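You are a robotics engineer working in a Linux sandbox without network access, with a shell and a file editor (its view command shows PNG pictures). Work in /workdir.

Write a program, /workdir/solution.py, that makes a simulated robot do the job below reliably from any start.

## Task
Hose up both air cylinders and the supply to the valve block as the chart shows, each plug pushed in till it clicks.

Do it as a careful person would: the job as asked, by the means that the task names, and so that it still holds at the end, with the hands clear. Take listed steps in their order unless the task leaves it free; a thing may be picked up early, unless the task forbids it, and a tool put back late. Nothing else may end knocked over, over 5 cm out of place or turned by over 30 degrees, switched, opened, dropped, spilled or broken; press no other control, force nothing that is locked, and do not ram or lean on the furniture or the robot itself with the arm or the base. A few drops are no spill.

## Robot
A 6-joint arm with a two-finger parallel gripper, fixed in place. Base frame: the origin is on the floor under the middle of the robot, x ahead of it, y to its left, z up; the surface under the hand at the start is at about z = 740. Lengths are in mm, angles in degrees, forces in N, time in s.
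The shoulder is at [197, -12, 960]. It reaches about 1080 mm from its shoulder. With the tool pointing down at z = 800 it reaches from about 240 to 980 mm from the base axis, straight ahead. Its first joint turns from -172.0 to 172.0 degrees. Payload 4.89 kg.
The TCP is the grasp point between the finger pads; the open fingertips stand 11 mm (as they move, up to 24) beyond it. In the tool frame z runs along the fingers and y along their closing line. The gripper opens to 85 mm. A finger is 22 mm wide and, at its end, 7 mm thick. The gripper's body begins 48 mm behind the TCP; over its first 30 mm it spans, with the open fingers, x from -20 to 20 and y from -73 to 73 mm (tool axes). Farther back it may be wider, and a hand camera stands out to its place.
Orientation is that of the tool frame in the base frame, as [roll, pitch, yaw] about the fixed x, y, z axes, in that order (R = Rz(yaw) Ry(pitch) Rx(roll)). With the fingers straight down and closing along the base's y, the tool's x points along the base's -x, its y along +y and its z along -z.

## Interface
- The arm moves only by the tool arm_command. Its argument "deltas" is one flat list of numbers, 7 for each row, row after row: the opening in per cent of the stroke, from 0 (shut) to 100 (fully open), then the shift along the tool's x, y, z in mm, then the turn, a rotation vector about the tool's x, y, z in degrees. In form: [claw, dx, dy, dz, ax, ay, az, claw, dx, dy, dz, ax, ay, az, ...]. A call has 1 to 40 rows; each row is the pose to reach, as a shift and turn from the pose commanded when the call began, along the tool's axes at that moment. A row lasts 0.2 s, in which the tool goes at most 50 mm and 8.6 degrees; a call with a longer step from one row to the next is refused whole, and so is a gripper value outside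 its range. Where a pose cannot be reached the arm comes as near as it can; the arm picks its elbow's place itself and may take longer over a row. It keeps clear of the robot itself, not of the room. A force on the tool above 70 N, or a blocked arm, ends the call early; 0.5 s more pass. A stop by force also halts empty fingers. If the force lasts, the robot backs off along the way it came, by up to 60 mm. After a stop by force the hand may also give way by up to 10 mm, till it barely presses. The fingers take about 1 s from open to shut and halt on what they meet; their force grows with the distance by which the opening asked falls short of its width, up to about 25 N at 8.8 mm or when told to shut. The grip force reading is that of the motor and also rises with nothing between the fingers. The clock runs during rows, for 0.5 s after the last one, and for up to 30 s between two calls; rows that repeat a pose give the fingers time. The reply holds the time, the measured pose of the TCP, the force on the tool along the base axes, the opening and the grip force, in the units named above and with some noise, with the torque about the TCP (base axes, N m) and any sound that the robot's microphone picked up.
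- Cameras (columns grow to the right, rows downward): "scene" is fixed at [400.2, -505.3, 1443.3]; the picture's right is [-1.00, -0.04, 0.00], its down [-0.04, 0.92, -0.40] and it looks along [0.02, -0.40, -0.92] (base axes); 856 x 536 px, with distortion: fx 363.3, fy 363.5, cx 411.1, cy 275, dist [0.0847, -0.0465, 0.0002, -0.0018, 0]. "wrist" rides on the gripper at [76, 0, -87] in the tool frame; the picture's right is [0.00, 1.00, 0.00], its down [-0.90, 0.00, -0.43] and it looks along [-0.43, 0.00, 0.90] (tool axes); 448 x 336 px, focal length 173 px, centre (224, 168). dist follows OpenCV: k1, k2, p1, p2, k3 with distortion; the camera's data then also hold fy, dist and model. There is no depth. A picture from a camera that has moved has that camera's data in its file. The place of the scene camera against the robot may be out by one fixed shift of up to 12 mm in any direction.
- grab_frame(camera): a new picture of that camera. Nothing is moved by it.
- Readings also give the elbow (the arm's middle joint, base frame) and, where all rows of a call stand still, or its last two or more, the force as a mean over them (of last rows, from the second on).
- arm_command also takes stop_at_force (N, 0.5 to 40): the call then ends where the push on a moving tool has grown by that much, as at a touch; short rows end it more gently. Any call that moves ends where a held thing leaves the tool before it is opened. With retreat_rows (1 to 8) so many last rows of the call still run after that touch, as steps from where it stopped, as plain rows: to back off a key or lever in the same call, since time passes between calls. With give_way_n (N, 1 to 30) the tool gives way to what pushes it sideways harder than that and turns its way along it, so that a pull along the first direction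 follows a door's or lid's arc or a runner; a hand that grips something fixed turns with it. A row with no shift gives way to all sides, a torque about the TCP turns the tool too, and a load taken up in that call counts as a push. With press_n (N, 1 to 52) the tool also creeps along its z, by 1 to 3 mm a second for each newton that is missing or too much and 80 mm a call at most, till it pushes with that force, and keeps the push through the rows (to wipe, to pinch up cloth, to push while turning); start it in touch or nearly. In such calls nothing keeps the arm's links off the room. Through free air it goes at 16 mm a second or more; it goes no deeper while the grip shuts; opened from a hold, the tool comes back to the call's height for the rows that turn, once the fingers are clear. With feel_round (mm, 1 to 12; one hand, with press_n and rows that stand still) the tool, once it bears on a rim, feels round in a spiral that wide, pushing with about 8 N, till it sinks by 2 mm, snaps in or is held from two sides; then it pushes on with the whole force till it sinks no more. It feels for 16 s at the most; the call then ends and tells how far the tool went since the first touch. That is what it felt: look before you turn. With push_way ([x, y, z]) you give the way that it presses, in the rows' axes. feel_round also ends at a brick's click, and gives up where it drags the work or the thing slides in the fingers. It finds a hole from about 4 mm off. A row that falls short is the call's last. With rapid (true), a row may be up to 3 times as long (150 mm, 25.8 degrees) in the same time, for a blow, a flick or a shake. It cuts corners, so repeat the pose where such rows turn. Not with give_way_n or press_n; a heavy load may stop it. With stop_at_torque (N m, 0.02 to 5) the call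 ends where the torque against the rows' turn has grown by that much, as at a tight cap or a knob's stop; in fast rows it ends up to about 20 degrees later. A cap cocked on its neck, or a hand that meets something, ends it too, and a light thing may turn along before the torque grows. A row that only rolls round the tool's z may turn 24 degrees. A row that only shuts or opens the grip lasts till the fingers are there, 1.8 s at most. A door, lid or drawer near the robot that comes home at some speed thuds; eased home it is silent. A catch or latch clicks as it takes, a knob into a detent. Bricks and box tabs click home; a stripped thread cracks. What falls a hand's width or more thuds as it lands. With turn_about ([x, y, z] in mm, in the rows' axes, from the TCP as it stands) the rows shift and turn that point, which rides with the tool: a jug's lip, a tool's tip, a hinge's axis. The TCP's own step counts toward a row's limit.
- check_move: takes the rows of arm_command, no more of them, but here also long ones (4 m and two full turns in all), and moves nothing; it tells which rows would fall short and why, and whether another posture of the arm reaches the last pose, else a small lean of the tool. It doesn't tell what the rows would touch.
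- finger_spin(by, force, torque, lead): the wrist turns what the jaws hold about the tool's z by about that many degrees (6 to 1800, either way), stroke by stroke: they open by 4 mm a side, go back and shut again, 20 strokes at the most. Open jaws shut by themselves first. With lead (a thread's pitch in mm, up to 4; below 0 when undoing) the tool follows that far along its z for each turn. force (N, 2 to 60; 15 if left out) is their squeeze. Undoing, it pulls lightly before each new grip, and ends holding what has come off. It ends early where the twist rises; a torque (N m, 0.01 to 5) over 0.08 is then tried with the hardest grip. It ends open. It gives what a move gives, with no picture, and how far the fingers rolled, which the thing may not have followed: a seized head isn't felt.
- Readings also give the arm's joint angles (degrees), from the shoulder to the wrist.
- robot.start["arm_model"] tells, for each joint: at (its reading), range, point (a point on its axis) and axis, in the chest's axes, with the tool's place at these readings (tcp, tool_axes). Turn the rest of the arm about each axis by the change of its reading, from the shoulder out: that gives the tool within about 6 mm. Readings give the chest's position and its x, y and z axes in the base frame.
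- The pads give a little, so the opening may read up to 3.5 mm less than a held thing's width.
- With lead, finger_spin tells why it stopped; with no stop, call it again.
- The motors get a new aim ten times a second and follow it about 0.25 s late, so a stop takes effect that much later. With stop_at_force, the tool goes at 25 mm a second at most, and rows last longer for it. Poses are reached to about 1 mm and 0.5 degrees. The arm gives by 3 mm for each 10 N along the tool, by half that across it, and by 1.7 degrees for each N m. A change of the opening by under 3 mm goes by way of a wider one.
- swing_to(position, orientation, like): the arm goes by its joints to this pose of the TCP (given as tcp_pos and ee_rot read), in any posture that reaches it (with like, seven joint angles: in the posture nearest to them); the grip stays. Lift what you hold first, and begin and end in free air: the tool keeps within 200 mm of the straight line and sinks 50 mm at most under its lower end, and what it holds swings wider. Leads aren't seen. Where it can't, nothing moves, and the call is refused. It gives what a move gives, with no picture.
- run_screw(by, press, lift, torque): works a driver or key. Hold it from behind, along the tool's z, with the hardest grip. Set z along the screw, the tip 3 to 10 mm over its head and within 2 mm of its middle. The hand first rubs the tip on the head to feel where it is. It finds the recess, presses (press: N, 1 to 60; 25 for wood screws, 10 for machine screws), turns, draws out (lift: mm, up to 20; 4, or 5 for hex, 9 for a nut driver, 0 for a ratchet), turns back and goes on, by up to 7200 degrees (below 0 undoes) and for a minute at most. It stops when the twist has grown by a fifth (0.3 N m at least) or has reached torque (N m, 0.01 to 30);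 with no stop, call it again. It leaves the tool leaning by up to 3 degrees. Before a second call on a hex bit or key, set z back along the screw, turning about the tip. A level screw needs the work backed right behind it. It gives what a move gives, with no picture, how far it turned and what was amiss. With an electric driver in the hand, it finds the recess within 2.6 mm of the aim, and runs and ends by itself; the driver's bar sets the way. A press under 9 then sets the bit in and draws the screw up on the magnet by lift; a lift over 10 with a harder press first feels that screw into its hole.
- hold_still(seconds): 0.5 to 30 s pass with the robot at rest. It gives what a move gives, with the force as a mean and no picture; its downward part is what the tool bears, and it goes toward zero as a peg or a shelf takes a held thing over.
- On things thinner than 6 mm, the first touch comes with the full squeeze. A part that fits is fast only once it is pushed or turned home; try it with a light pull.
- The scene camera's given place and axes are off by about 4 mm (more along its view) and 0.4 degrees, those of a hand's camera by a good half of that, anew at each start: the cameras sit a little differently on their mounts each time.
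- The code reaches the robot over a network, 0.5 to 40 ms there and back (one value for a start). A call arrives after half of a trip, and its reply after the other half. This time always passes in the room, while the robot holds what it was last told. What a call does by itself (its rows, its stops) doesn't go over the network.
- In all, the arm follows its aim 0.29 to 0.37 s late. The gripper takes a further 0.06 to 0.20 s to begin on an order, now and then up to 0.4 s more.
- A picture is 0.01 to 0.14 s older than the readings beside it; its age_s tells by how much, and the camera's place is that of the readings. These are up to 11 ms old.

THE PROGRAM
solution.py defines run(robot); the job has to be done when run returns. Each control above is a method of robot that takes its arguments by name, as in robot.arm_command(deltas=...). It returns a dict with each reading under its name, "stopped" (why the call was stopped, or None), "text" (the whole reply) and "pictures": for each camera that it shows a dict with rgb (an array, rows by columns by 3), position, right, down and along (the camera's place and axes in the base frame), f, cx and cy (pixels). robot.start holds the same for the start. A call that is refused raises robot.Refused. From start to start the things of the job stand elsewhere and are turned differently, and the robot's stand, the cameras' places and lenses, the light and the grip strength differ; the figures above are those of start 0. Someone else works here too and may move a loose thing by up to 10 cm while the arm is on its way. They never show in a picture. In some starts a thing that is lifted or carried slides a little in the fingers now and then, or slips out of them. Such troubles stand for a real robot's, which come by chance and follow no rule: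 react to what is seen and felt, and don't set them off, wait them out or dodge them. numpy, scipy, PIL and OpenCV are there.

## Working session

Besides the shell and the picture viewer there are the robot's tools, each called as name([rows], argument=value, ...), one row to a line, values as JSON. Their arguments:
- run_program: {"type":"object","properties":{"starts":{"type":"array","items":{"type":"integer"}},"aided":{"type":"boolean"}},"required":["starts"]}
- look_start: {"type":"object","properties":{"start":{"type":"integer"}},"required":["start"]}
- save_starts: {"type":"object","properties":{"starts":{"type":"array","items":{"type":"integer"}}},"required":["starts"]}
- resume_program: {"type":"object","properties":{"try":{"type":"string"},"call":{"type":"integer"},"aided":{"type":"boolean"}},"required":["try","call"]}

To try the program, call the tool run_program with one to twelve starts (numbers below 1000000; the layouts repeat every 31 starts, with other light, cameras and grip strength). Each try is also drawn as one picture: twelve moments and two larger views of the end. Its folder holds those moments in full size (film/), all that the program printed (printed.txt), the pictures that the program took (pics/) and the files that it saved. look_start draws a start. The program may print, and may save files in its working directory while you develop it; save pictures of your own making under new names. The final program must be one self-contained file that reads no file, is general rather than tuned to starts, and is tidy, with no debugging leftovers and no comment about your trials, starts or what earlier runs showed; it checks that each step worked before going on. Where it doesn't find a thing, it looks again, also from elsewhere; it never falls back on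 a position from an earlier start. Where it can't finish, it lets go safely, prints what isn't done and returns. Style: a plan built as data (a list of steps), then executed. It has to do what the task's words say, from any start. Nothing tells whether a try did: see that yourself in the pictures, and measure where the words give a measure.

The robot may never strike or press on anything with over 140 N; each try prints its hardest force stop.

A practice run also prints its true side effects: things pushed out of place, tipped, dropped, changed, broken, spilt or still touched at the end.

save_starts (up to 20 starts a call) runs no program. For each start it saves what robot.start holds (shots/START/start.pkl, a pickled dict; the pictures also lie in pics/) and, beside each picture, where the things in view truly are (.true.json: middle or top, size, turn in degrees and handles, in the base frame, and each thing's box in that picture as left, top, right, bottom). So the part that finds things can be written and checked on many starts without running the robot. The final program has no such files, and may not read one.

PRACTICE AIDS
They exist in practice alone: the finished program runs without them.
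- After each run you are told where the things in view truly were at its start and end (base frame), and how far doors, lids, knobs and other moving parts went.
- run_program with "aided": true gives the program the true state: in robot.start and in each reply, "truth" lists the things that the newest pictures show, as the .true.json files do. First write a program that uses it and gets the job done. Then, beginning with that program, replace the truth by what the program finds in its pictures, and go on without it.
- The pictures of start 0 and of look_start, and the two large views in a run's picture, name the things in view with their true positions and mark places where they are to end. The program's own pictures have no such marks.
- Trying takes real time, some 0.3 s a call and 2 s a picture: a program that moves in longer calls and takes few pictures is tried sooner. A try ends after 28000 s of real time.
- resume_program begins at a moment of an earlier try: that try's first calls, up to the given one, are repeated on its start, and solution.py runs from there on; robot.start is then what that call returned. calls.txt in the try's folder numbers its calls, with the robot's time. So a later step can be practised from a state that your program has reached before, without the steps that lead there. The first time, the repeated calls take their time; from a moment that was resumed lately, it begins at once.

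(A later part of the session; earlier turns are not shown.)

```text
truly, at the end (base frame, mm): red air hose middle [680.0, -421.0, 743.0]; red hose plug middle [990.0, -371.0, 747.0], turned 7.0 degrees; red hose plug middle [374.0, -491.0, 747.0], turned 27.0 degrees; yellow air hose middle [664.0, -375.0, 744.0]; yellow hose plug middle [892.0, -355.0, 747.0], turned 3.0 degrees; yellow hose plug middle [438.0, -419.0, 747.0], turned 16.0 degrees; yellow air hose middle [444.0, -366.0, 746.0]; yellow hose plug middle [668.0, -409.0, 748.0], turned 163.0 degrees; yellow hose plug middle [217.0, -375.0, 747.0], turned 18.0 degrees; blue air hose middle [712.0, -447.0, 747.0]; blue hose plug middle [862.0, -501.0, 747.0], turned -27.0 degrees; blue hose plug middle [556.0, -410.0, 748.0], turned 171.0 degrees; blue air hose middle [433.0, -440.0, 747.0]; blue hose plug middle [586.0, -484.0, 748.0], turned 160.0 degrees; blue hose plug middle [275.0, -414.0, 747.0], turned -2.0 degrees
ll=np.float64(0.0)) [-0.8  0.4  2.2] [-64.1, 18.5, 0.0, 125.8, 167.0, 100.6, 23.7]
Pose(place=array([ 491.1, -469.1,  847. ]), yaw=np.float64(34.90832683100678), pitch=10, roll=np.float64(0.0)) [ 0.  -0.6 -1.2] [-55.7, 31.2, 0.0, 96.4, 127.8, 100.0, 89.5]
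Pose(place=array([ 551.1, -479.2,  842. ]), yaw=np.float64(89.90832683100679), pitch=0, roll=np.float64(0.0)) [ 1.9 -1.1  0.4] [-55.5, 36.0, 0.0, 88.1, 124.2, 90.0, 34.7]
Pose(place=array([ 611.1, -469.3,  847. ]), yaw=np.float64(144.90832683100678), pitch=10, roll=np.float64(0.0)) [-1.6 -0.2 -0.1] [-52.1, 36.6, 0.0, 89.8, 135.9, 87.2, -16.8]
Pose(place=array([ 551.1, -439.2,  847. ]), yaw=np.float64(89.90832683100679), pitch=35, roll=np.float64(0.0)) [0.3 0.9 0.5] [-44.9, 33.4, 0.0, 109.6, 169.1, 113.8, 39.6]
Pose(place=array([ 741.1, -454.5,  862. ]), yaw=np.float64(89.90832683100679), pitch=25, roll=np.float64(0.0)) [ 0.2 -0.7  0.2] [-37.4, 48.1, 0.0, 70.8, 134.7, 109.7, 49.9]
Pose(place=array([ 851.1, -459.7,  862. ]), yaw=np.float64(114.90832683100679), pitch=20, roll=np.float64(0.0)) [ 1.1  0.4 -1. ] [-36.1, 59.9, 0.0, 47.2, 124.9, 99.3, 27.4]
CAL Rail(origin=array([ 550.3, -527.6,  787.1]), yaw=np.float64(-0.016629144143759593)) [0.09, 1.17, -3.09, 0.13, -0.07, -0.36] 14 0.06083909817937891 0.31871161257531966
Pose(place=array([ 853.2, -495.7,  932.1]), yaw=np.float64(89.98337085585624), pitch=0.0, roll=np.float64(-16.0)) [-0.4 -0.6  1. ] [-43.1, 63.5, 0.0, 27.1, 102.2, 79.2, 48.0]
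Pose(place=array([ 570.3, -512.6,  932.1]), yaw=np.float64(89.98337085585624), pitch=0.0, roll=np.float64(0.0)) [-0.8  1.5 -0.4] [-55.8, 34.6, 0.0, 75.8, 110.5, 89.9, 34.2]
Pose(place=array([ 250.3, -512.5,  932.1]), yaw=np.float64(89.98337085585624), pitch=0.0, roll=np.float64(0.0)) [-0.9 -1.  -1.5] [-84.0, 12.8, 0.0, 108.2, 121.1, 89.9, 6.0]
Pose(place=array([ 220.4, -372.5,  932.1]), yaw=np.float64(89.98337085585624), pitch=0.0, roll=np.float64(0.0)) [-0.7  0.3  0.6] [-86.1, -6.8, 0.0, 128.7, 121.8, 90.1, 3.9]
Pose(place=array([ 440.4, -372.6,  932.1]), yaw=np.float64(89.98337085585624), pitch=0.0, roll=np.float64(0.0)) [3.3 1.5 0.2] [-58.6, 11.0, 0.0, 110.1, 121.0, 90.0, 31.4]
Pose(place=array([ 660.4, -372.6,  932.1]), yaw=np.float64(89.98337085585624), pitch=0.0, roll=np.float64(0.0)) [ 0.   0.3 -0.4] [-42.7, 32.7, 0.0, 78.8, 111.4, 90.0, 47.2]
Pose(place=array([ 873.1, -369.4,  932.1]), yaw=np.float64(89.98337085585624), pitch=0.0, roll=np.float64(-4.0)) [-2.7 -1.7  3.8] [-33.9, 61.5, 0.0, 27.4, 92.3, 87.7, 56.3]

start 23: the program ran to its end; ended at 38 s after 30 calls; force stops 0; side effects: none; picture: runs/008_start23/film.png
truly, at the start (base frame, mm): red air hose middle [466.0, -280.0, 743.0]; red hose plug middle [781.0, -284.0, 747.0], turned 1.0 degrees; red hose plug middle [151.0, -275.0, 747.0], turned 1.0 degrees; yellow air hose middle [657.0, -334.0, 744.0]; yellow hose plug middle [887.0, -344.0, 747.0], turned 1.0 degrees; yellow hose plug middle [427.0, -324.0, 747.0], turned 0.0 degrees; yellow air hose middle [348.0, -466.0, 749.0]; yellow hose plug middle [478.0, -645.0, 748.0], turned 26.0 degrees; yellow hose plug middle [154.0, -357.0, 747.0], turned -108.0 degrees; blue air hose middle [726.0, -373.0, 744.0];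 blue hose plug middle [886.0, -383.0, 747.0], turned -4.0 degrees; blue hose plug middle [567.0, -356.0, 747.0], turned -11.0 degrees; blue air hose middle [436.0, -471.0, 744.0]; blue hose plug middle [596.0, -472.0, 747.0], turned -2.0 degrees; blue hose plug middle [276.0, -471.0, 747.0], turned -3.0 degrees
truly, at the end (base frame, mm): red air hose middle [466.0, -280.0, 743.0]; red hose plug middle [781.0, -284.0, 747.0], turned 1.0 degrees; red hose plug middle [151.0, -275.0, 747.0], turned 1.0 degrees; yellow air hose middle [657.0, -334.0, 744.0]; yellow hose plug middle [887.0, -344.0, 747.0], turned 1.0 degrees; yellow hose plug middle [427.0, -324.0, 747.0], turned 0.0 degrees; yellow air hose middle [348.0, -466.0, 749.0]; yellow hose plug middle [478.0, -645.0, 748.0], turned 26.0 degrees; yellow hose plug middle [154.0, -357.0, 747.0], turned -108.0 degrees; blue air hose middle [726.0, -373.0, 744.0]; blue hose plug middle [886.0, -383.0, 747.0], turned -4.0 degrees; blue hose plug middle [567.0, -356.0, 747.0], turned -11.0 degrees; blue air hose middle [436.0, -471.0, 744.0]; blue hose plug middle [596.0, -472.0, 747.0], turned -2.0 degrees; blue hose plug middle [276.0, -471.0, 747.0], turned -3.0 degrees
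5, roll=np.float64(0.0)) [ 0.1  2.  -1.9] [-64.2, 18.6, 0.0, 126.9, 168.6, 100.4, 23.6]
Pose(place=array([ 487.8, -466.2,  847. ]), yaw=np.float64(35.135408593762214), pitch=10, roll=np.float64(0.0)) [ 0.6 -0.9  0.5] [-55.9, 30.8, 0.0, 96.8, 127.4, 99.9, 89.1]
Pose(place=array([ 547.8, -476.1,  842. ]), yaw=np.float64(90.13540859376221), pitch=0, roll=np.float64(0.0)) [0.2 0.6 0.3] [-55.6, 35.2, 0.0, 89.5, 124.9, 90.0, 34.0]
Pose(place=array([ 607.8, -466. ,  847. ]), yaw=np.float64(145.1354085937622), pitch=10, roll=np.float64(0.0)) [ 0.6 -0.6  1.1] [-52.1, 36.2, 0.0, 90.2, 135.8, 87.2, -16.8]
Pose(place=array([ 547.7, -436.1,  847. ]), yaw=np.float64(90.13540859376221), pitch=35, roll=np.float64(0.0)) [ 0.3  0.4 -0.4] [-44.9, 33.2, 0.0, 110.5, 170.3, 114.0, 39.3]
Pose(place=array([ 737.7, -450.7,  862. ]), yaw=np.float64(90.13540859376221), pitch=25, roll=np.float64(0.0)) [ 0.8  2.7 -0.2] [-37.2, 47.3, 0.0, 72.4, 135.6, 109.7, 50.0]
Pose(place=array([ 847.7, -455.4,  862. ]), yaw=np.float64(115.13540859376221), pitch=20, roll=np.float64(0.0)) [-0.9 -0.8  1.1] [-36.1, 58.9, 0.0, 48.8, 125.1, 99.4, 27.5]
CAL Rail(origin=array([ 550.5, -526.2,  786.7]), yaw=np.float64(0.03445376127454247)) [1.31, 0.04, -0.53, 0.18, 0.09, 0.19] 12 0.11211103418686919 0.33109035686998217
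Pose(place=array([ 853.4, -494.1,  931.7]), yaw=np.float64(90.03445376127455), pitch=0.0, roll=np.float64(-16.0)) [-0.6 -1.5 -1.4] [-43.1, 62.9, 0.0, 28.7, 103.7, 79.1, 47.9]
Pose(place=array([ 570.5, -511.2,  931.7]), yaw=np.float64(90.03445376127455), pitch=0.0, roll=np.float64(0.0)) [ 0.5 -0.4 -0.2] [-55.7, 34.8, 0.0, 75.4, 110.3, 90.0, 34.1]
Pose(place=array([ 250.5, -511.4,  931.7]), yaw=np.float64(90.03445376127455), pitch=0.0, roll=np.float64(0.0)) [-0.4 -2.4 -0. ] [-83.9, 12.9, 0.0, 107.8, 120.5, 90.0, 6.0]
Pose(place=array([ 220.4, -371.4,  931.7]), yaw=np.float64(90.03445376127455), pitch=0.0, roll=np.float64(0.0)) [ 0.5  1.4 -0.2] [-85.9, -6.9, 0.0, 128.9, 121.9, 90.1, 3.9]
Pose(place=array([ 440.4, -371.2,  931.7]), yaw=np.float64(90.03445376127455), pitch=0.0, roll=np.float64(0.0)) [-0.  -0.1  0.6] [-59.0, 10.6, 0.0, 110.7, 121.6, 89.8, 31.4]
Pose(place=array([ 660.4, -371.1,  931.7]), yaw=np.float64(90.03445376127455), pitch=0.0, roll=np.float64(0.0)) [-1.1 -1.6  0.6] [-42.8, 32.5, 0.0, 79.2, 111.7, 90.1, 47.1]
Pose(place=array([ 873.2, -367.7,  931.7]), yaw=np.float64(90.03445376127455), pitch=0.0, roll=np.float64(-4.0)) [0.7 3.3 0.3] [-33.4, 61.9, 0.0, 27.0, 92.1, 87.9, 56.7]

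start 25: the program ran to its end; ended at 37 s after 30 calls; force stops 0; side effects: none; picture: runs/008_start25/film.png
truly, at the start (base frame, mm): red air hose middle [411.0, -395.0, 744.0]; red hose plug middle [720.0, -380.0, 747.0], turned -20.0 degrees; red hose plug middle [101.0, -406.0, 747.0], turned -15.0 degrees; yellow air hose middle [662.0, -425.0, 744.0]; yellow hose plug middle [884.0, -366.0, 747.0], turned 17.0 degrees; yellow hose plug middle [439.0, -484.0, 747.0], turned 16.0 degrees; yellow air hose middle [397.0, -355.0, 748.0]; yellow hose plug middle [625.0, -373.0, 748.0], turned -104.0 degrees; yellow hose plug middle [169.0, -372.0, 748.0], turned 102.0 degrees; blue air hose middle [735.0, -481.0, 744.0]; blue hose plug middle [895.0, -482.0, 747.0], turned 23.0 degrees; blue hose plug middle [575.0, -480.0, 747.0], turned -44.0 degrees; blue air hose middle [398.0, -376.0, 747.0]; blue hose plug middle [548.0, -431.0, 748.0], turned 155.0 degrees; blue hose plug middle [242.0, -344.0, 748.0], turned 53.0 degrees
truly, at the end (base frame, mm): red air hose middle [411.0, -395.0, 744.0]; red hose plug middle [720.0, -380.0, 747.0], turned -20.0 degrees; red hose plug middle [101.0, -406.0, 747.0], turned -15.0 degrees; yellow air hose middle [662.0, -425.0, 744.0]; yellow hose plug middle [884.0, -366.0, 747.0], turned 17.0 degrees; yellow hose plug middle [439.0, -484.0, 747.0], turned 16.0 degrees; yellow air hose middle [397.0, -355.0, 748.0]; yellow hose plug middle [625.0, -373.0, 748.0], turned -104.0 degrees; yellow hose plug middle [169.0, -372.0, 748.0], turned 102.0 degrees; blue air hose middle [735.0, -481.0, 744.0]; blue hose plug middle [895.0, -482.0, 747.0], turned 23.0 degrees; blue hose plug middle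 [575.0, -480.0, 747.0], turned -44.0 degrees; blue air hose middle [398.0, -376.0, 747.0]; blue hose plug middle [548.0, -431.0, 748.0], turned 155.0 degrees; blue hose plug middle [242.0, -344.0, 748.0], turned 53.0 degrees
=25, roll=np.float64(0.0)) [-1.8 -0.   0.7] [-70.1, 15.9, 0.0, 130.5, 169.8, 98.5, 18.6]
Pose(place=array([ 441.3, -471.8,  847. ]), yaw=np.float64(34.3510313089415), pitch=10, roll=np.float64(0.0)) [ 1.5 -1.  -1.2] [-59.7, 27.8, 0.0, 102.4, 131.1, 99.9, 85.8]
Pose(place=array([ 501.2, -482.5,  842. ]), yaw=np.float64(89.3510313089415), pitch=0, roll=np.float64(0.0)) [ 0.2 -0.2  1.5] [-59.4, 32.1, 0.0, 94.7, 126.8, 89.9, 31.5]
Pose(place=array([ 561.3, -473.2,  847. ]), yaw=np.float64(144.3510313089415), pitch=10, roll=np.float64(0.0)) [ 0.  -0.4 -1.6] [-55.7, 33.2, 0.0, 96.0, 138.3, 86.7, -20.0]
Pose(place=array([ 501.6, -442.5,  847. ]), yaw=np.float64(89.3510313089415), pitch=35, roll=np.float64(0.0)) [-0.1  1.1  0. ] [-48.8, 30.4, 0.0, 116.2, 174.3, 112.6, 36.4]
Pose(place=array([ 691.4, -459.7,  862. ]), yaw=np.float64(89.3510313089415), pitch=25, roll=np.float64(0.0)) [ 0.6 -2.6  1.2] [-40.2, 43.4, 0.0, 79.8, 139.9, 109.1, 47.9]
Pose(place=array([ 801.4, -465.9,  862. ]), yaw=np.float64(114.3510313089415), pitch=20, roll=np.float64(0.0)) [-1.6  2.9  0.7] [-38.4, 52.9, 0.0, 60.6, 131.6, 98.8, 25.7]
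CAL Rail(origin=array([ 500.4, -527.3,  787.2]), yaw=np.float64(0.02807402761661645)) [2.26, 0.02, 0.08, 0.03, -0.01, -0.16] 26 0.11867150764155207 0.31957824888372866
Pose(place=array([ 817.1, -503.2,  932.2]), yaw=np.float64(90.02807402761661), pitch=0.0, roll=np.float64(-8.0)) [ 1.5 -1.3 -2.5] [-43.6, 64.0, 0.0, 24.0, 93.8, 84.5, 46.8]
Pose(place=array([ 520.4, -512.3,  932.2]), yaw=np.float64(90.02807402761661), pitch=0.0, roll=np.float64(0.0)) [-0.4  1.6  2.3] [-59.2, 30.0, 0.0, 82.8, 112.9, 90.1, 30.8]
Pose(place=array([ 200.4, -512.4,  932.2]), yaw=np.float64(90.02807402761661), pitch=0.0, roll=np.float64(0.0)) [-0.3 -3.6  1.5] [-89.4, 11.1, 0.0, 109.7, 120.6, 89.9, 0.5]
Pose(place=array([ 170.4, -372.4,  932.2]), yaw=np.float64(90.02807402761661), pitch=0.0, roll=np.float64(0.0)) [ 2.5  2.4 -2.1] [-93.1, -9.4, 0.0, 131.3, 121.9, 90.4, -3.2]
Pose(place=array([ 390.4, -372.3,  932.2]), yaw=np.float64(90.02807402761661), pitch=0.0, roll=np.float64(0.0)) [-1.4  0.4  2.6] [-64.2, 6.0, 0.0, 115.8, 121.8, 90.0, 25.8]
Pose(place=array([ 610.4, -372.2,  932.2]), yaw=np.float64(90.02807402761661), pitch=0.0, roll=np.float64(0.0)) [-1.9 -2.1 -2.6] [-46.0, 27.3, 0.0, 87.8, 115.2, 90.0, 44.0]
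Pose(place=array([ 830.4, -372.1,  932.2]), yaw=np.float64(90.02807402761661), pitch=0.0, roll=np.float64(0.0)) [ 1.7 -0.4  0.9] [-34.8, 56.6, 0.0, 36.1, 92.8, 89.8, 55.2]

start 30: the program ran to its end; ended at 38 s after 30 calls; force stops 0; side effects: none; picture: runs/008_start30/film.png
truly, at the start (base frame, mm): red air hose middle [492.0, -396.0, 743.0]; red hose plug middle [806.0, -365.0, 747.0], turned 7.0 degrees; red hose plug middle [178.0, -426.0, 747.0], turned 7.0 degrees; yellow air hose middle [555.0, -540.0, 744.0]; yellow hose plug middle [779.0, -488.0, 747.0], turned 16.0 degrees; yellow hose plug middle [331.0, -591.0, 747.0], turned 15.0 degrees; yellow air hose middle [426.0, -484.0, 748.0]; yellow hose plug middle [610.0, -354.0, 748.0], turned -137.0 degrees; yellow hose plug middle [211.0, -551.0, 747.0], turned -38.0 degrees; blue air hose middle [746.0, -578.0, 744.0]; blue hose plug middle [904.0, -554.0, 747.0], turned 8.0 degrees; blue hose plug middle [588.0, -601.0, 747.0], turned 8.0 degrees; blue air hose middle [290.0, -549.0, 744.0]; blue hose plug middle [438.0, -488.0, 747.0], turned 24.0 degrees; blue hose plug middle [136.0, -592.0, 747.0], turned 13.0 degrees
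truly, at the end (base frame, mm): red air hose middle [492.0, -396.0, 743.0]; red hose plug middle [806.0, -365.0, 747.0], turned 7.0 degrees; red hose plug middle [178.0, -426.0, 747.0], turned 7.0 degrees; yellow air hose middle [555.0, -540.0, 744.0]; yellow hose plug middle [779.0, -488.0, 747.0], turned 16.0 degrees; yellow hose plug middle [331.0, -591.0, 747.0], turned 15.0 degrees; yellow air hose middle [426.0, -484.0, 748.0]; yellow hose plug middle [610.0, -354.0, 748.0], turned -137.0 degrees; yellow hose plug middle [211.0, -551.0, 747.0], turned -38.0 degrees; blue air hose middle [746.0, -578.0, 744.0]; blue hose plug middle [904.0, -554.0, 747.0], turned 8.0 degrees; blue hose plug middle [588.0, -601.0, 747.0], turned 8.0 degrees; blue air hose middle [290.0, -549.0, 744.0]; blue hose plug middle [438.0, -488.0, 747.0], turned 24.0 degrees; blue hose plug middle [136.0, -592.0, 747.0], turned 13.0 degrees
5, roll=np.float64(0.0)) [-5.8  3.  -0.2] [-73.9, 23.8, 0.0, 118.2, 165.9, 97.2, 15.3]
Pose(place=array([ 441.7, -569.7,  847. ]), yaw=np.float64(33.97135211263078), pitch=10, roll=np.float64(0.0)) [ 1.8 -1.   1.4] [-63.8, 36.1, 0.0, 87.9, 125.5, 100.0, 82.0]
Pose(place=array([ 501.5, -580.8,  842. ]), yaw=np.float64(88.97135211263078), pitch=0, roll=np.float64(0.0)) [1.3 0.  0. ] [-63.3, 41.0, 0.0, 79.2, 120.3, 89.9, 27.9]
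Pose(place=array([ 561.7, -571.9,  847. ]), yaw=np.float64(143.9713521126308), pitch=10, roll=np.float64(0.0)) [-0.6 -1.1  0.3] [-60.2, 41.1, 0.0, 81.4, 131.3, 86.1, -23.8]
Pose(place=array([ 502.2, -540.8,  847. ]), yaw=np.float64(88.97135211263078), pitch=35, roll=np.float64(0.0)) [ 0.2 -0.4  1. ] [-55.0, 36.4, 0.0, 105.0, 171.2, 109.7, 30.5]
Pose(place=array([ 691.9, -559.2,  862. ]), yaw=np.float64(88.97135211263078), pitch=25, roll=np.float64(0.0)) [ 0.2 -1.5 -0.6] [-45.8, 50.5, 0.0, 66.8, 135.2, 107.3, 42.9]
Pose(place=array([ 801.8, -566.2,  862. ]), yaw=np.float64(113.97135211263078), pitch=20, roll=np.float64(0.0)) [-2.3 -0.4 -1.1] [-43.7, 62.1, 0.0, 43.2, 124.2, 97.7, 20.8]
CAL Rail(origin=array([ 498.7, -627. ,  786.5]), yaw=np.float64(0.018686507036959742)) [-0.86, -1.81, 0.15, -0.14, -0.09, -0.03] 25 0.10927240959725396 0.27456353408236084
Pose(place=array([ 797.4, -587. ,  931.5]), yaw=np.float64(90.01868650703696), pitch=0.0, roll=np.float64(-20.0)) [0.3 1.2 0.3] [-50.6, 63.3, 0.0, 28.6, 104.8, 74.7, 41.5]
Pose(place=array([ 518.7, -612. ,  931.5]), yaw=np.float64(90.01868650703696), pitch=0.0, roll=np.float64(0.0)) [-0.4  0.3 -0.6] [-63.3, 40.4, 0.0, 66.0, 106.7, 89.9, 26.5]
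Pose(place=array([ 198.7, -612.1,  931.5]), yaw=np.float64(90.01868650703696), pitch=0.0, roll=np.float64(0.0)) [5.4 1.2 0.6] [-89.0, 22.7, 0.0, 94.3, 117.1, 90.0, 0.7]
Pose(place=array([ 168.7, -472.1,  931.5]), yaw=np.float64(90.01868650703696), pitch=0.0, roll=np.float64(0.0)) [-1.4 -1.4 -3.4] [-93.1, 5.2, 0.0, 117.6, 122.6, 90.2, -2.9]
Pose(place=array([ 388.7, -472.1,  931.5]), yaw=np.float64(90.01868650703696), pitch=0.0, roll=np.float64(0.0)) [ 0.9 -1.7 -0.7] [-68.6, 16.6, 0.0, 103.1, 119.6, 89.9, 21.6]
Pose(place=array([ 608.7, -472. ,  931.5]), yaw=np.float64(90.01868650703696), pitch=0.0, roll=np.float64(0.0)) [-4.4  3.6  6. ] [-51.6, 33.8, 0.0, 76.2, 110.0, 89.8, 38.2]
Pose(place=array([ 821.9, -467.7,  931.5]), yaw=np.float64(90.01868650703696), pitch=0.0, roll=np.float64(-4.0)) [ 1.4 -0.3 -1. ] [-40.7, 62.9, 0.0, 25.2, 91.4, 87.9, 49.1]
```

```bash
cd /workdir; grep -h CAL runs/008*/printed.txt; cut -c1-230 runs/008_start15/printed.txt | sed 's/np.float64//g'
```

```text
CAL Rail(origin=array([ 499.1, -577.2,  787.6]), yaw=np.float64(-0.00025893887356888905)) [-0.74, -1.51, 3.02, -0.0, 0.03, 0.26] 15 0.0873923321116946 0.22861804055262688
CAL Rail(origin=array([ 499.6, -627.3,  787.3]), yaw=np.float64(-0.005595802236003486)) [-0.65, 0.07, -5.82, 0.11, -0.08, -0.25] 11 0.054087046023604646 0.15887987567155912
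CAL Rail(origin=array([ 599.9, -527.5,  786.7]), yaw=np.float64(0.029840972354891925)) [0.93, 0.86, 2.93, -0.01, -0.09, -0.08] 20 0.07835677998273834 0.2847567855180312
CAL Rail(origin=array([ 450.4, -526.2,  787.3]), yaw=np.float64(-0.021400579550916017)) [-1.34, 2.32, 1.0, 0.18, 0.15, -0.04] 13 0.08145703708922981 0.12203789068720063
CAL Rail(origin=array([ 550.3, -527.6,  787.1]), yaw=np.float64(-0.016629144143759593)) [0.09, 1.17, -3.09, 0.13, -0.07, -0.36] 14 0.06083909817937891 0.31871161257531966
CAL Rail(origin=array([ 550.5, -526.2,  786.7]), yaw=np.float64(0.03445376127454247)) [1.31, 0.04, -0.53, 0.18, 0.09, 0.19] 12 0.11211103418686919 0.33109035686998217
CAL Rail(origin=array([ 500.4, -527.3,  787.2]), yaw=np.float64(0.02807402761661645)) [2.26, 0.02, 0.08, 0.03, -0.01, -0.16] 26 0.11867150764155207 0.31957824888372866
CAL Rail(origin=array([ 550.4, -576.4,  787.5]), yaw=np.float64(0.008514159010857449)) [-0.25, 0.81, -1.59, -0.08, 0.24, 0.2] 14 0.10600165930543326 0.1892639035160517
CAL Rail(origin=array([ 498.7, -627. ,  786.5]), yaw=np.float64(0.018686507036959742)) [-0.86, -1.81, 0.15, -0.14, -0.09, -0.03] 25 0.10927240959725396 0.27456353408236084
Pose(place=array([ 436.1, -452.9,  862. ]), yaw=(89.204163386168), pitch=25, roll=(0.0)) [2.4 2.7 0.9] [-57.6, 22.3, 0.0, 119.6, 163.5, 103.3, 30.5]
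Pose(place=array([ 545.8, -469.5,  847. ]), yaw=(34.20416338616801), pitch=10, roll=(0.0)) [-1.  -0.4 -2.5] [-52.0, 35.7, 0.0, 88.5, 123.4, 99.8, 93.9]
Pose(place=array([ 605.7, -480.3,  842. ]), yaw=(89.204163386168), pitch=0, roll=(0.0)) [-1.1 -1.1  0.9] [-52.1, 40.6, 0.0, 79.7, 120.2, 90.0, 39.0]
Pose(place=array([ 665.8, -471.1,  847. ]), yaw=(144.204163386168), pitch=10, roll=(0.0)) [ 1.3 -0.3 -0.7] [-48.6, 41.9, 0.0, 80.3, 132.0, 87.7, -12.9]
Pose(place=array([ 606.3, -440.3,  847. ]), yaw=(89.204163386168), pitch=35, roll=(0.0)) [-0.1  1.8  1.3] [-41.0, 37.4, 0.0, 100.8, 162.4, 116.1, 44.0]
Pose(place=array([ 796. , -457.9,  862. ]), yaw=(89.204163386168), pitch=25, roll=(0.0)) [-1.6  0.5  1.8] [-35.2, 54.6, 0.0, 57.8, 127.4, 110.5, 53.0]
Pose(place=array([ 902.4, -462.5,  862. ]), yaw=(114.204163386168), pitch=20, roll=(-2.0)) [ 1.2 -0.3 -1.1] [-34.6, 70.0, 0.0, 27.0, 114.9, 98.4, 30.3]
CAL Rail(origin=array([ 599.9, -527.5,  786.7]), yaw=(0.029840972354891925)) [0.93, 0.86, 2.93, -0.01, -0.09, -0.08] 20 0.07835677998273834 0.2847567855180312
Pose(place=array([ 888.5, -488. ,  931.7]), yaw=(90.02984097235489), pitch=0.0, roll=(-24.0)) [-0.5 -1.   0.8] [-42.6, 63.6, 0.0, 30.3, 112.5, 74.1, 49.7]
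Pose(place=array([ 619.9, -512.5,  931.7]), yaw=(90.02984097235489), pitch=0.0, roll=(0.0)) [ 0.5 -0.2  1.8] [-52.7, 39.9, 0.0, 66.4, 106.1, 89.9, 37.3]
Pose(place=array([ 299.9, -512.7,  931.7]), yaw=(90.02984097235489), pitch=0.0, roll=(0.0)) [-1.7  0.9 -2.5] [-78.8, 15.0, 0.0, 105.6, 120.9, 90.0, 11.2]
Pose(place=array([ 269.8, -372.7,  931.7]), yaw=(90.02984097235489), pitch=0.0, roll=(0.0)) [-1.5  1.   1.8] [-79.1, -3.8, 0.0, 125.9, 122.2, 90.0, 10.9]
Pose(place=array([ 489.8, -372.6,  931.7]), yaw=(90.02984097235489), pitch=0.0, roll=(0.0)) [-1.  -0.1 -3.7] [-54.6, 15.6, 0.0, 105.0, 120.6, 90.0, 35.4]
Pose(place=array([ 709.8, -372.5,  931.7]), yaw=(90.02984097235489), pitch=0.0, roll=(0.0)) [ 1.2 -0.  -0. ] [-40.1, 38.5, 0.0, 69.2, 107.7, 90.0, 50.0]
Pose(place=array([ 907.7, -362.9,  931.7]), yaw=(90.02984097235489), pitch=0.0, roll=(-12.0)) [ 2.8 -2.2  1.5] [-33.4, 63.1, 0.0, 26.9, 99.9, 83.0, 57.3]
```

```bash
cd /workdir; cat src/a_geom.py; cat src/b_rail.py
```

```text
"""Hose up two air cylinders and the supply to a valve block, guided by the wrist camera."""
import itertools
from dataclasses import dataclass

import cv2
import numpy as np
from scipy import ndimage
from scipy.optimize import least_squares, minimize
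from scipy.spatial import cKDTree
from scipy.spatial.transform import Rotation

# The rail's frame: origin in the bore of the valve block's middle port, x along the rail
# toward the supply, y out of the ports, z up. Lengths are in mm, angles in degrees.
PORTS = {
    "supply P": 360.0, "cylinder B1": 238.0, "cylinder A1": 142.0,
    "valve A1": 68.0, "valve B1": 34.0, "valve P": 0.0, "valve B2": -34.0, "valve A2": -68.0,
    "cylinder A2": -142.0, "cylinder B2": -238.0,
}
PORT_HEIGHT = 47.0      # of the bores over the table
BORE_RADIUS = 4.7
TABLE_Z = 740.0         # nominal; the true height comes from the rail's fit
UP = np.array([0.0, 0.0, 1.0])


# ------------------------------------------------------------------ geometry

def unit(v):
    v = np.asarray(v, float)
    return v / np.maximum(np.linalg.norm(v, axis=-1, keepdims=True), 1e-9)


def turn(axis, degrees):
    return Rotation.from_rotvec(unit(axis) * degrees, degrees=True).as_matrix()


def rotvec(matrix):
    return Rotation.from_matrix(matrix).as_rotvec(degrees=True)


def wrap(degrees):
    return (degrees + 180.0) % 360.0 - 180.0


def heading(v):
    return float(np.degrees(np.arctan2(v[1], v[0])))


def level(degrees):
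    return np.array([np.cos(np.radians(degrees)), np.sin(np.radians(degrees)), 0.0])


def tool_axes(yaw, pitch=0.0, roll=0.0):
    """Fingers down and the camera's side toward `yaw`; then rolled about the tool's x and
    pitched about its y. A positive pitch lowers the camera and turns its view toward level."""
    x = level(yaw)
    down = np.column_stack([x, np.cross(-UP, x), -UP])
    return down @ turn([1, 0, 0], roll) @ turn([0, 1, 0], -pitch)


def sample(image, pixels):
    """Bilinear lookup of an image at an array of (column, row) places."""
    flat = np.ascontiguousarray(pixels, np.float32).reshape(-1, 2)
    count = len(flat)
    flat = np.concatenate([flat, np.zeros((-count % 1024, 2), np.float32)]).reshape(-1, 1024, 2)
    values = cv2.remap(image, flat, None, cv2.INTER_LINEAR, borderMode=cv2.BORDER_CONSTANT)
    return values.reshape((-1,) + image.shape[2:])[:count].reshape(pixels.shape[:-1] + image.shape[2:])


@dataclass
class Rail:
    origin: np.ndarray
    yaw: float

    @property
    def axes(self):
        return turn(UP, self.yaw)

    @property
    def table(self):
        return self.origin[2] - PORT_HEIGHT

    def world(self, local):
        return self.origin + np.asarray(local, float) @ self.axes.T

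    def local(self, world):
        return (np.asarray(world, float) - self.origin) @ self.axes

    def port(self, name):
        return self.world([PORTS[name], 0.0, 0.0])


# ------------------------------------------------------------------ pictures

COLOURS = ("red", "yellow", "blue")


def gripper_mask(shape, gap):
    """The part of a wrist picture that the gripper may cover at this opening."""
    share = gap / 85.0
    inner, top = 2 + 52 * share, 176 + 12 * share ** 2
    half = [(inner, top), (inner + 28, top), (inner + 58, top + 56), (224, 290 - 10 * share),
            (224, 336), (0, 336), (0, 280), (inner + 12 * share, 280), (inner, top + 34)]
    mask = np.zeros(shape, np.uint8)
    for side in (-1, 1):
        cv2.fillPoly(mask, [np.int32([(224 + side * x, y) for x, y in half])], 1)
    return mask > 0


class View:
    """A wrist picture with the camera's pose and how much each pixel shows of each hose colour."""

    def __init__(self, picture, gap, mount, white=None):
        self.given_place = np.array(picture["position"], float)
        self.given_axes = np.column_stack([picture["right"], picture["down"], picture["along"]])
        self.focal = float(picture["f"])
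        self.centre = np.array([picture["cx"], picture["cy"]]) - 0.5
        self.set_mount(mount)
        rgb = np.asarray(picture["rgb"], np.float32)
        self.clear = np.float32(~gripper_mask(rgb.shape[:2], gap))
        backdrop = rgb[self.clear > 0]
        self.white = np.median(backdrop, 0) if white is None else white
        self.rgb = np.float32(rgb / self.white)
        self.rgb /= np.median(backdrop[:, 1]) / self.white[1]
        r, g, b = cv2.split(self.rgb)
        light = self.rgb.max(2) + 0.15
        self.tint = {
            "red": np.clip((r - np.maximum(g, b) - 1.5 * np.maximum(g - b, 0)) / light / 0.48, 0, 1),
            "yellow": np.clip((np.minimum(r, g) - b - 0.7 * np.maximum(r - g, 0)) / light / 0.36, 0, 1),
            "blue": np.clip(((b - r) / light - 0.08) / 0.42, 0, 1),
        }
        self.brass = np.clip((r - b) / light / 0.3, 0, 1)

    def set_mount(self, mount):
        """`mount` is the camera's true shift and turn from its given pose, in its own axes."""
        self.place = self.given_place + self.given_axes @ mount[:3]
        self.axes = self.given_axes @ Rotation.from_rotvec(mount[3:6], degrees=True).as_matrix()

    def project(self, points):
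        v = (np.asarray(points) - self.place) @ self.axes
        return self.centre + self.focal * v[..., :2] / np.maximum(v[..., 2:], 1e-3)

    def sees(self, points):
        return sample(self.clear, self.project(points)) > 0.99

    def on_plane(self, pixels, z):
        flat = (np.asarray(pixels, float) - self.centre) / self.focal
        rays = np.concatenate([flat, np.ones_like(flat[..., :1])], -1) @ self.axes.T
        return self.place + rays * ((z - self.place[2]) / np.minimum(rays[..., 2:], -1e-3))


# ------------------------------------------------------------------ the rail

def rail_score(view, origins, yaw):
    """How well brass nuts, and blue paint between the middle ones, fit a rail at each origin."""
    axes = turn(UP, yaw)
    nuts = np.array([[x, -2.0, 0.0] for x in PORTS.values()])
    paint = np.array([[x, -7.0, z] for x in (-85, -51, -17, 17, 51, 85) for z in (0, -25)])
    beyond = np.array([[x, -7.0, 0.0] for x in (-108, 108, -125, 125)])

    def mean(image, local):
        return sample(image * view.clear, view.project(origins[:, None] + local @ axes.T)).mean(1)

    blue = view.tint["blue"]
    return mean(view.brass, nuts) + mean(blue, paint) - mean(blue, nuts[3:8]) - mean(blue, beyond)


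def find_rail(view):
    """The rail's rough pose from one picture taken from its front, or None."""
    cell, z = 5.0, TABLE_Z + PORT_HEIGHT
    span = np.arange(-600, 600, cell)
    plane = np.stack(np.broadcast_arrays(view.place[0] + span[:, None], view.place[1] + span, z), -1)
    blue = sample(view.tint["blue"] * view.clear, view.project(plane))
    patch = ndimage.gaussian_filter(blue, 25 / cell) - ndimage.gaussian_filter(blue, 90 / cell)
    tops = np.argwhere((patch == ndimage.maximum_filter(patch, 21)) & (patch > 0.15))
    best_score, best = 1.3, None
    for top in sorted(map(tuple, tops), key=lambda at: -patch[at])[:4]:
        rail, score = Rail(plane[top], heading(view.axes[:, 0])), 0.0
        for reach, step, swing in ((80, 4.0, 30), (6, 1.0, 3)):
            span = np.arange(-reach, reach + step / 2, step)
            origins = rail.origin + np.array([[a, b, 0] for a in span for b in span])
            for yaw in rail.yaw + np.linspace(-swing, swing, 25):
                scores = rail_score(view, origins, yaw)
                if scores.max() > score:
                    rail, score = Rail(origins[scores.argmax()], yaw), scores.max()
        if score > best_score:
            best_score, best = score, rail
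    return best


def peak(response):
    """Row and column of an array's inner maximum, to a fraction of a cell; None at the border."""
    i, j = np.unravel_index(response.argmax(), response.shape)
    if min(i, j) == 0 or i == len(response) - 1 or j == response.shape[1] - 1:
        return None
    lines = (response[i - 1:i + 2, j], response[i, j - 1:j + 2])
    return np.array([i, j]) + [(a - c) / (2 * (a - 2 * b + c) - 1e-12) for a, b, c in lines]


def find_bore(view, rail, name, reach):
    """Pixel of a port's dark bore, sought within `reach` of where it should be; or None."""
    port = rail.port(name)
    sight = view.place - port
    if np.linalg.norm(sight) > 260 or unit(sight) @ rail.axes[:, 1] < 0.5:
        return None
    cell, rim = 0.4, 19
    span = np.arange(-rim - int(reach / cell), rim + int(reach / cell) + 1) * cell
    along, up = np.meshgrid(span, span)
    face = port + along[..., None] * rail.axes[:, 0] + up[..., None] * UP
    red = sample(np.ascontiguousarray(view.rgb[..., 0]), view.project(face))
    radius = np.hypot(*np.mgrid[-rim:rim + 1, -rim:rim + 1]) * cell
    disc = np.clip((BORE_RADIUS - radius) / cell + 0.5, 0, 1)
    ring = np.clip((rim * cell - radius) / cell, 0, 1) - disc
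    inside, around = (cv2.matchTemplate(red, np.float32(k / k.sum()), cv2.TM_CCORR) for k in (disc, ring))
    contrast = (around - inside) / (around + inside + 0.05)
    at = peak(cv2.GaussianBlur(contrast, (0, 0), 1.0))
    if at is None or contrast.max() < 0.08:
        return None
    up, along = (at + rim) * cell + span[0]
    bore = port + along * rail.axes[:, 0] + up * UP
    circle = np.array([np.cos(a) * rail.axes[:, 0] + np.sin(a) * UP for a in np.radians(range(0, 360, 30))])
    nut = view.project(bore + 7.5 * circle)
    if sample(view.brass, nut).min() < 0.3 or not view.sees(bore + 7.5 * circle).all():
        return None
    return view.project(bore)


def calibrate(views, rail):
    """Fit the rail's pose and the camera's mount to the bores seen in several views.
    Returns the rail, the mount and the misfit of each bore in pixels."""
    state = np.r_[np.zeros(6), rail.origin, rail.yaw]
    spread = np.r_[[2.0] * 3, [0.3] * 3]

    def misfits(state, bores):
        for view in views:
            view.set_mount(state[:6])
        fitted = Rail(state[6:9], state[9])
        return np.array([view.project(fitted.port(name)) - pixel for view, name, pixel in bores])

    bores = []
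    for reach in (11.0, 4.0, 2.0):
        rail = Rail(state[6:9], state[9])
        bores = [(view, name, find_bore(view, rail, name, reach)) for view in views for name in PORTS]
        bores = [bore for bore in bores if bore[2] is not None]
        if len(bores) < 6:
            return rail, state[:6], np.zeros(0)
        state = least_squares(lambda s: np.r_[misfits(s, bores).ravel(), 0.1 * s[:6] / spread],
                              state, loss="soft_l1", f_scale=0.25).x
        misfits(state, bores)
    return Rail(state[6:9], state[9]), state[:6], np.linalg.norm(misfits(state, bores), axis=1)
```

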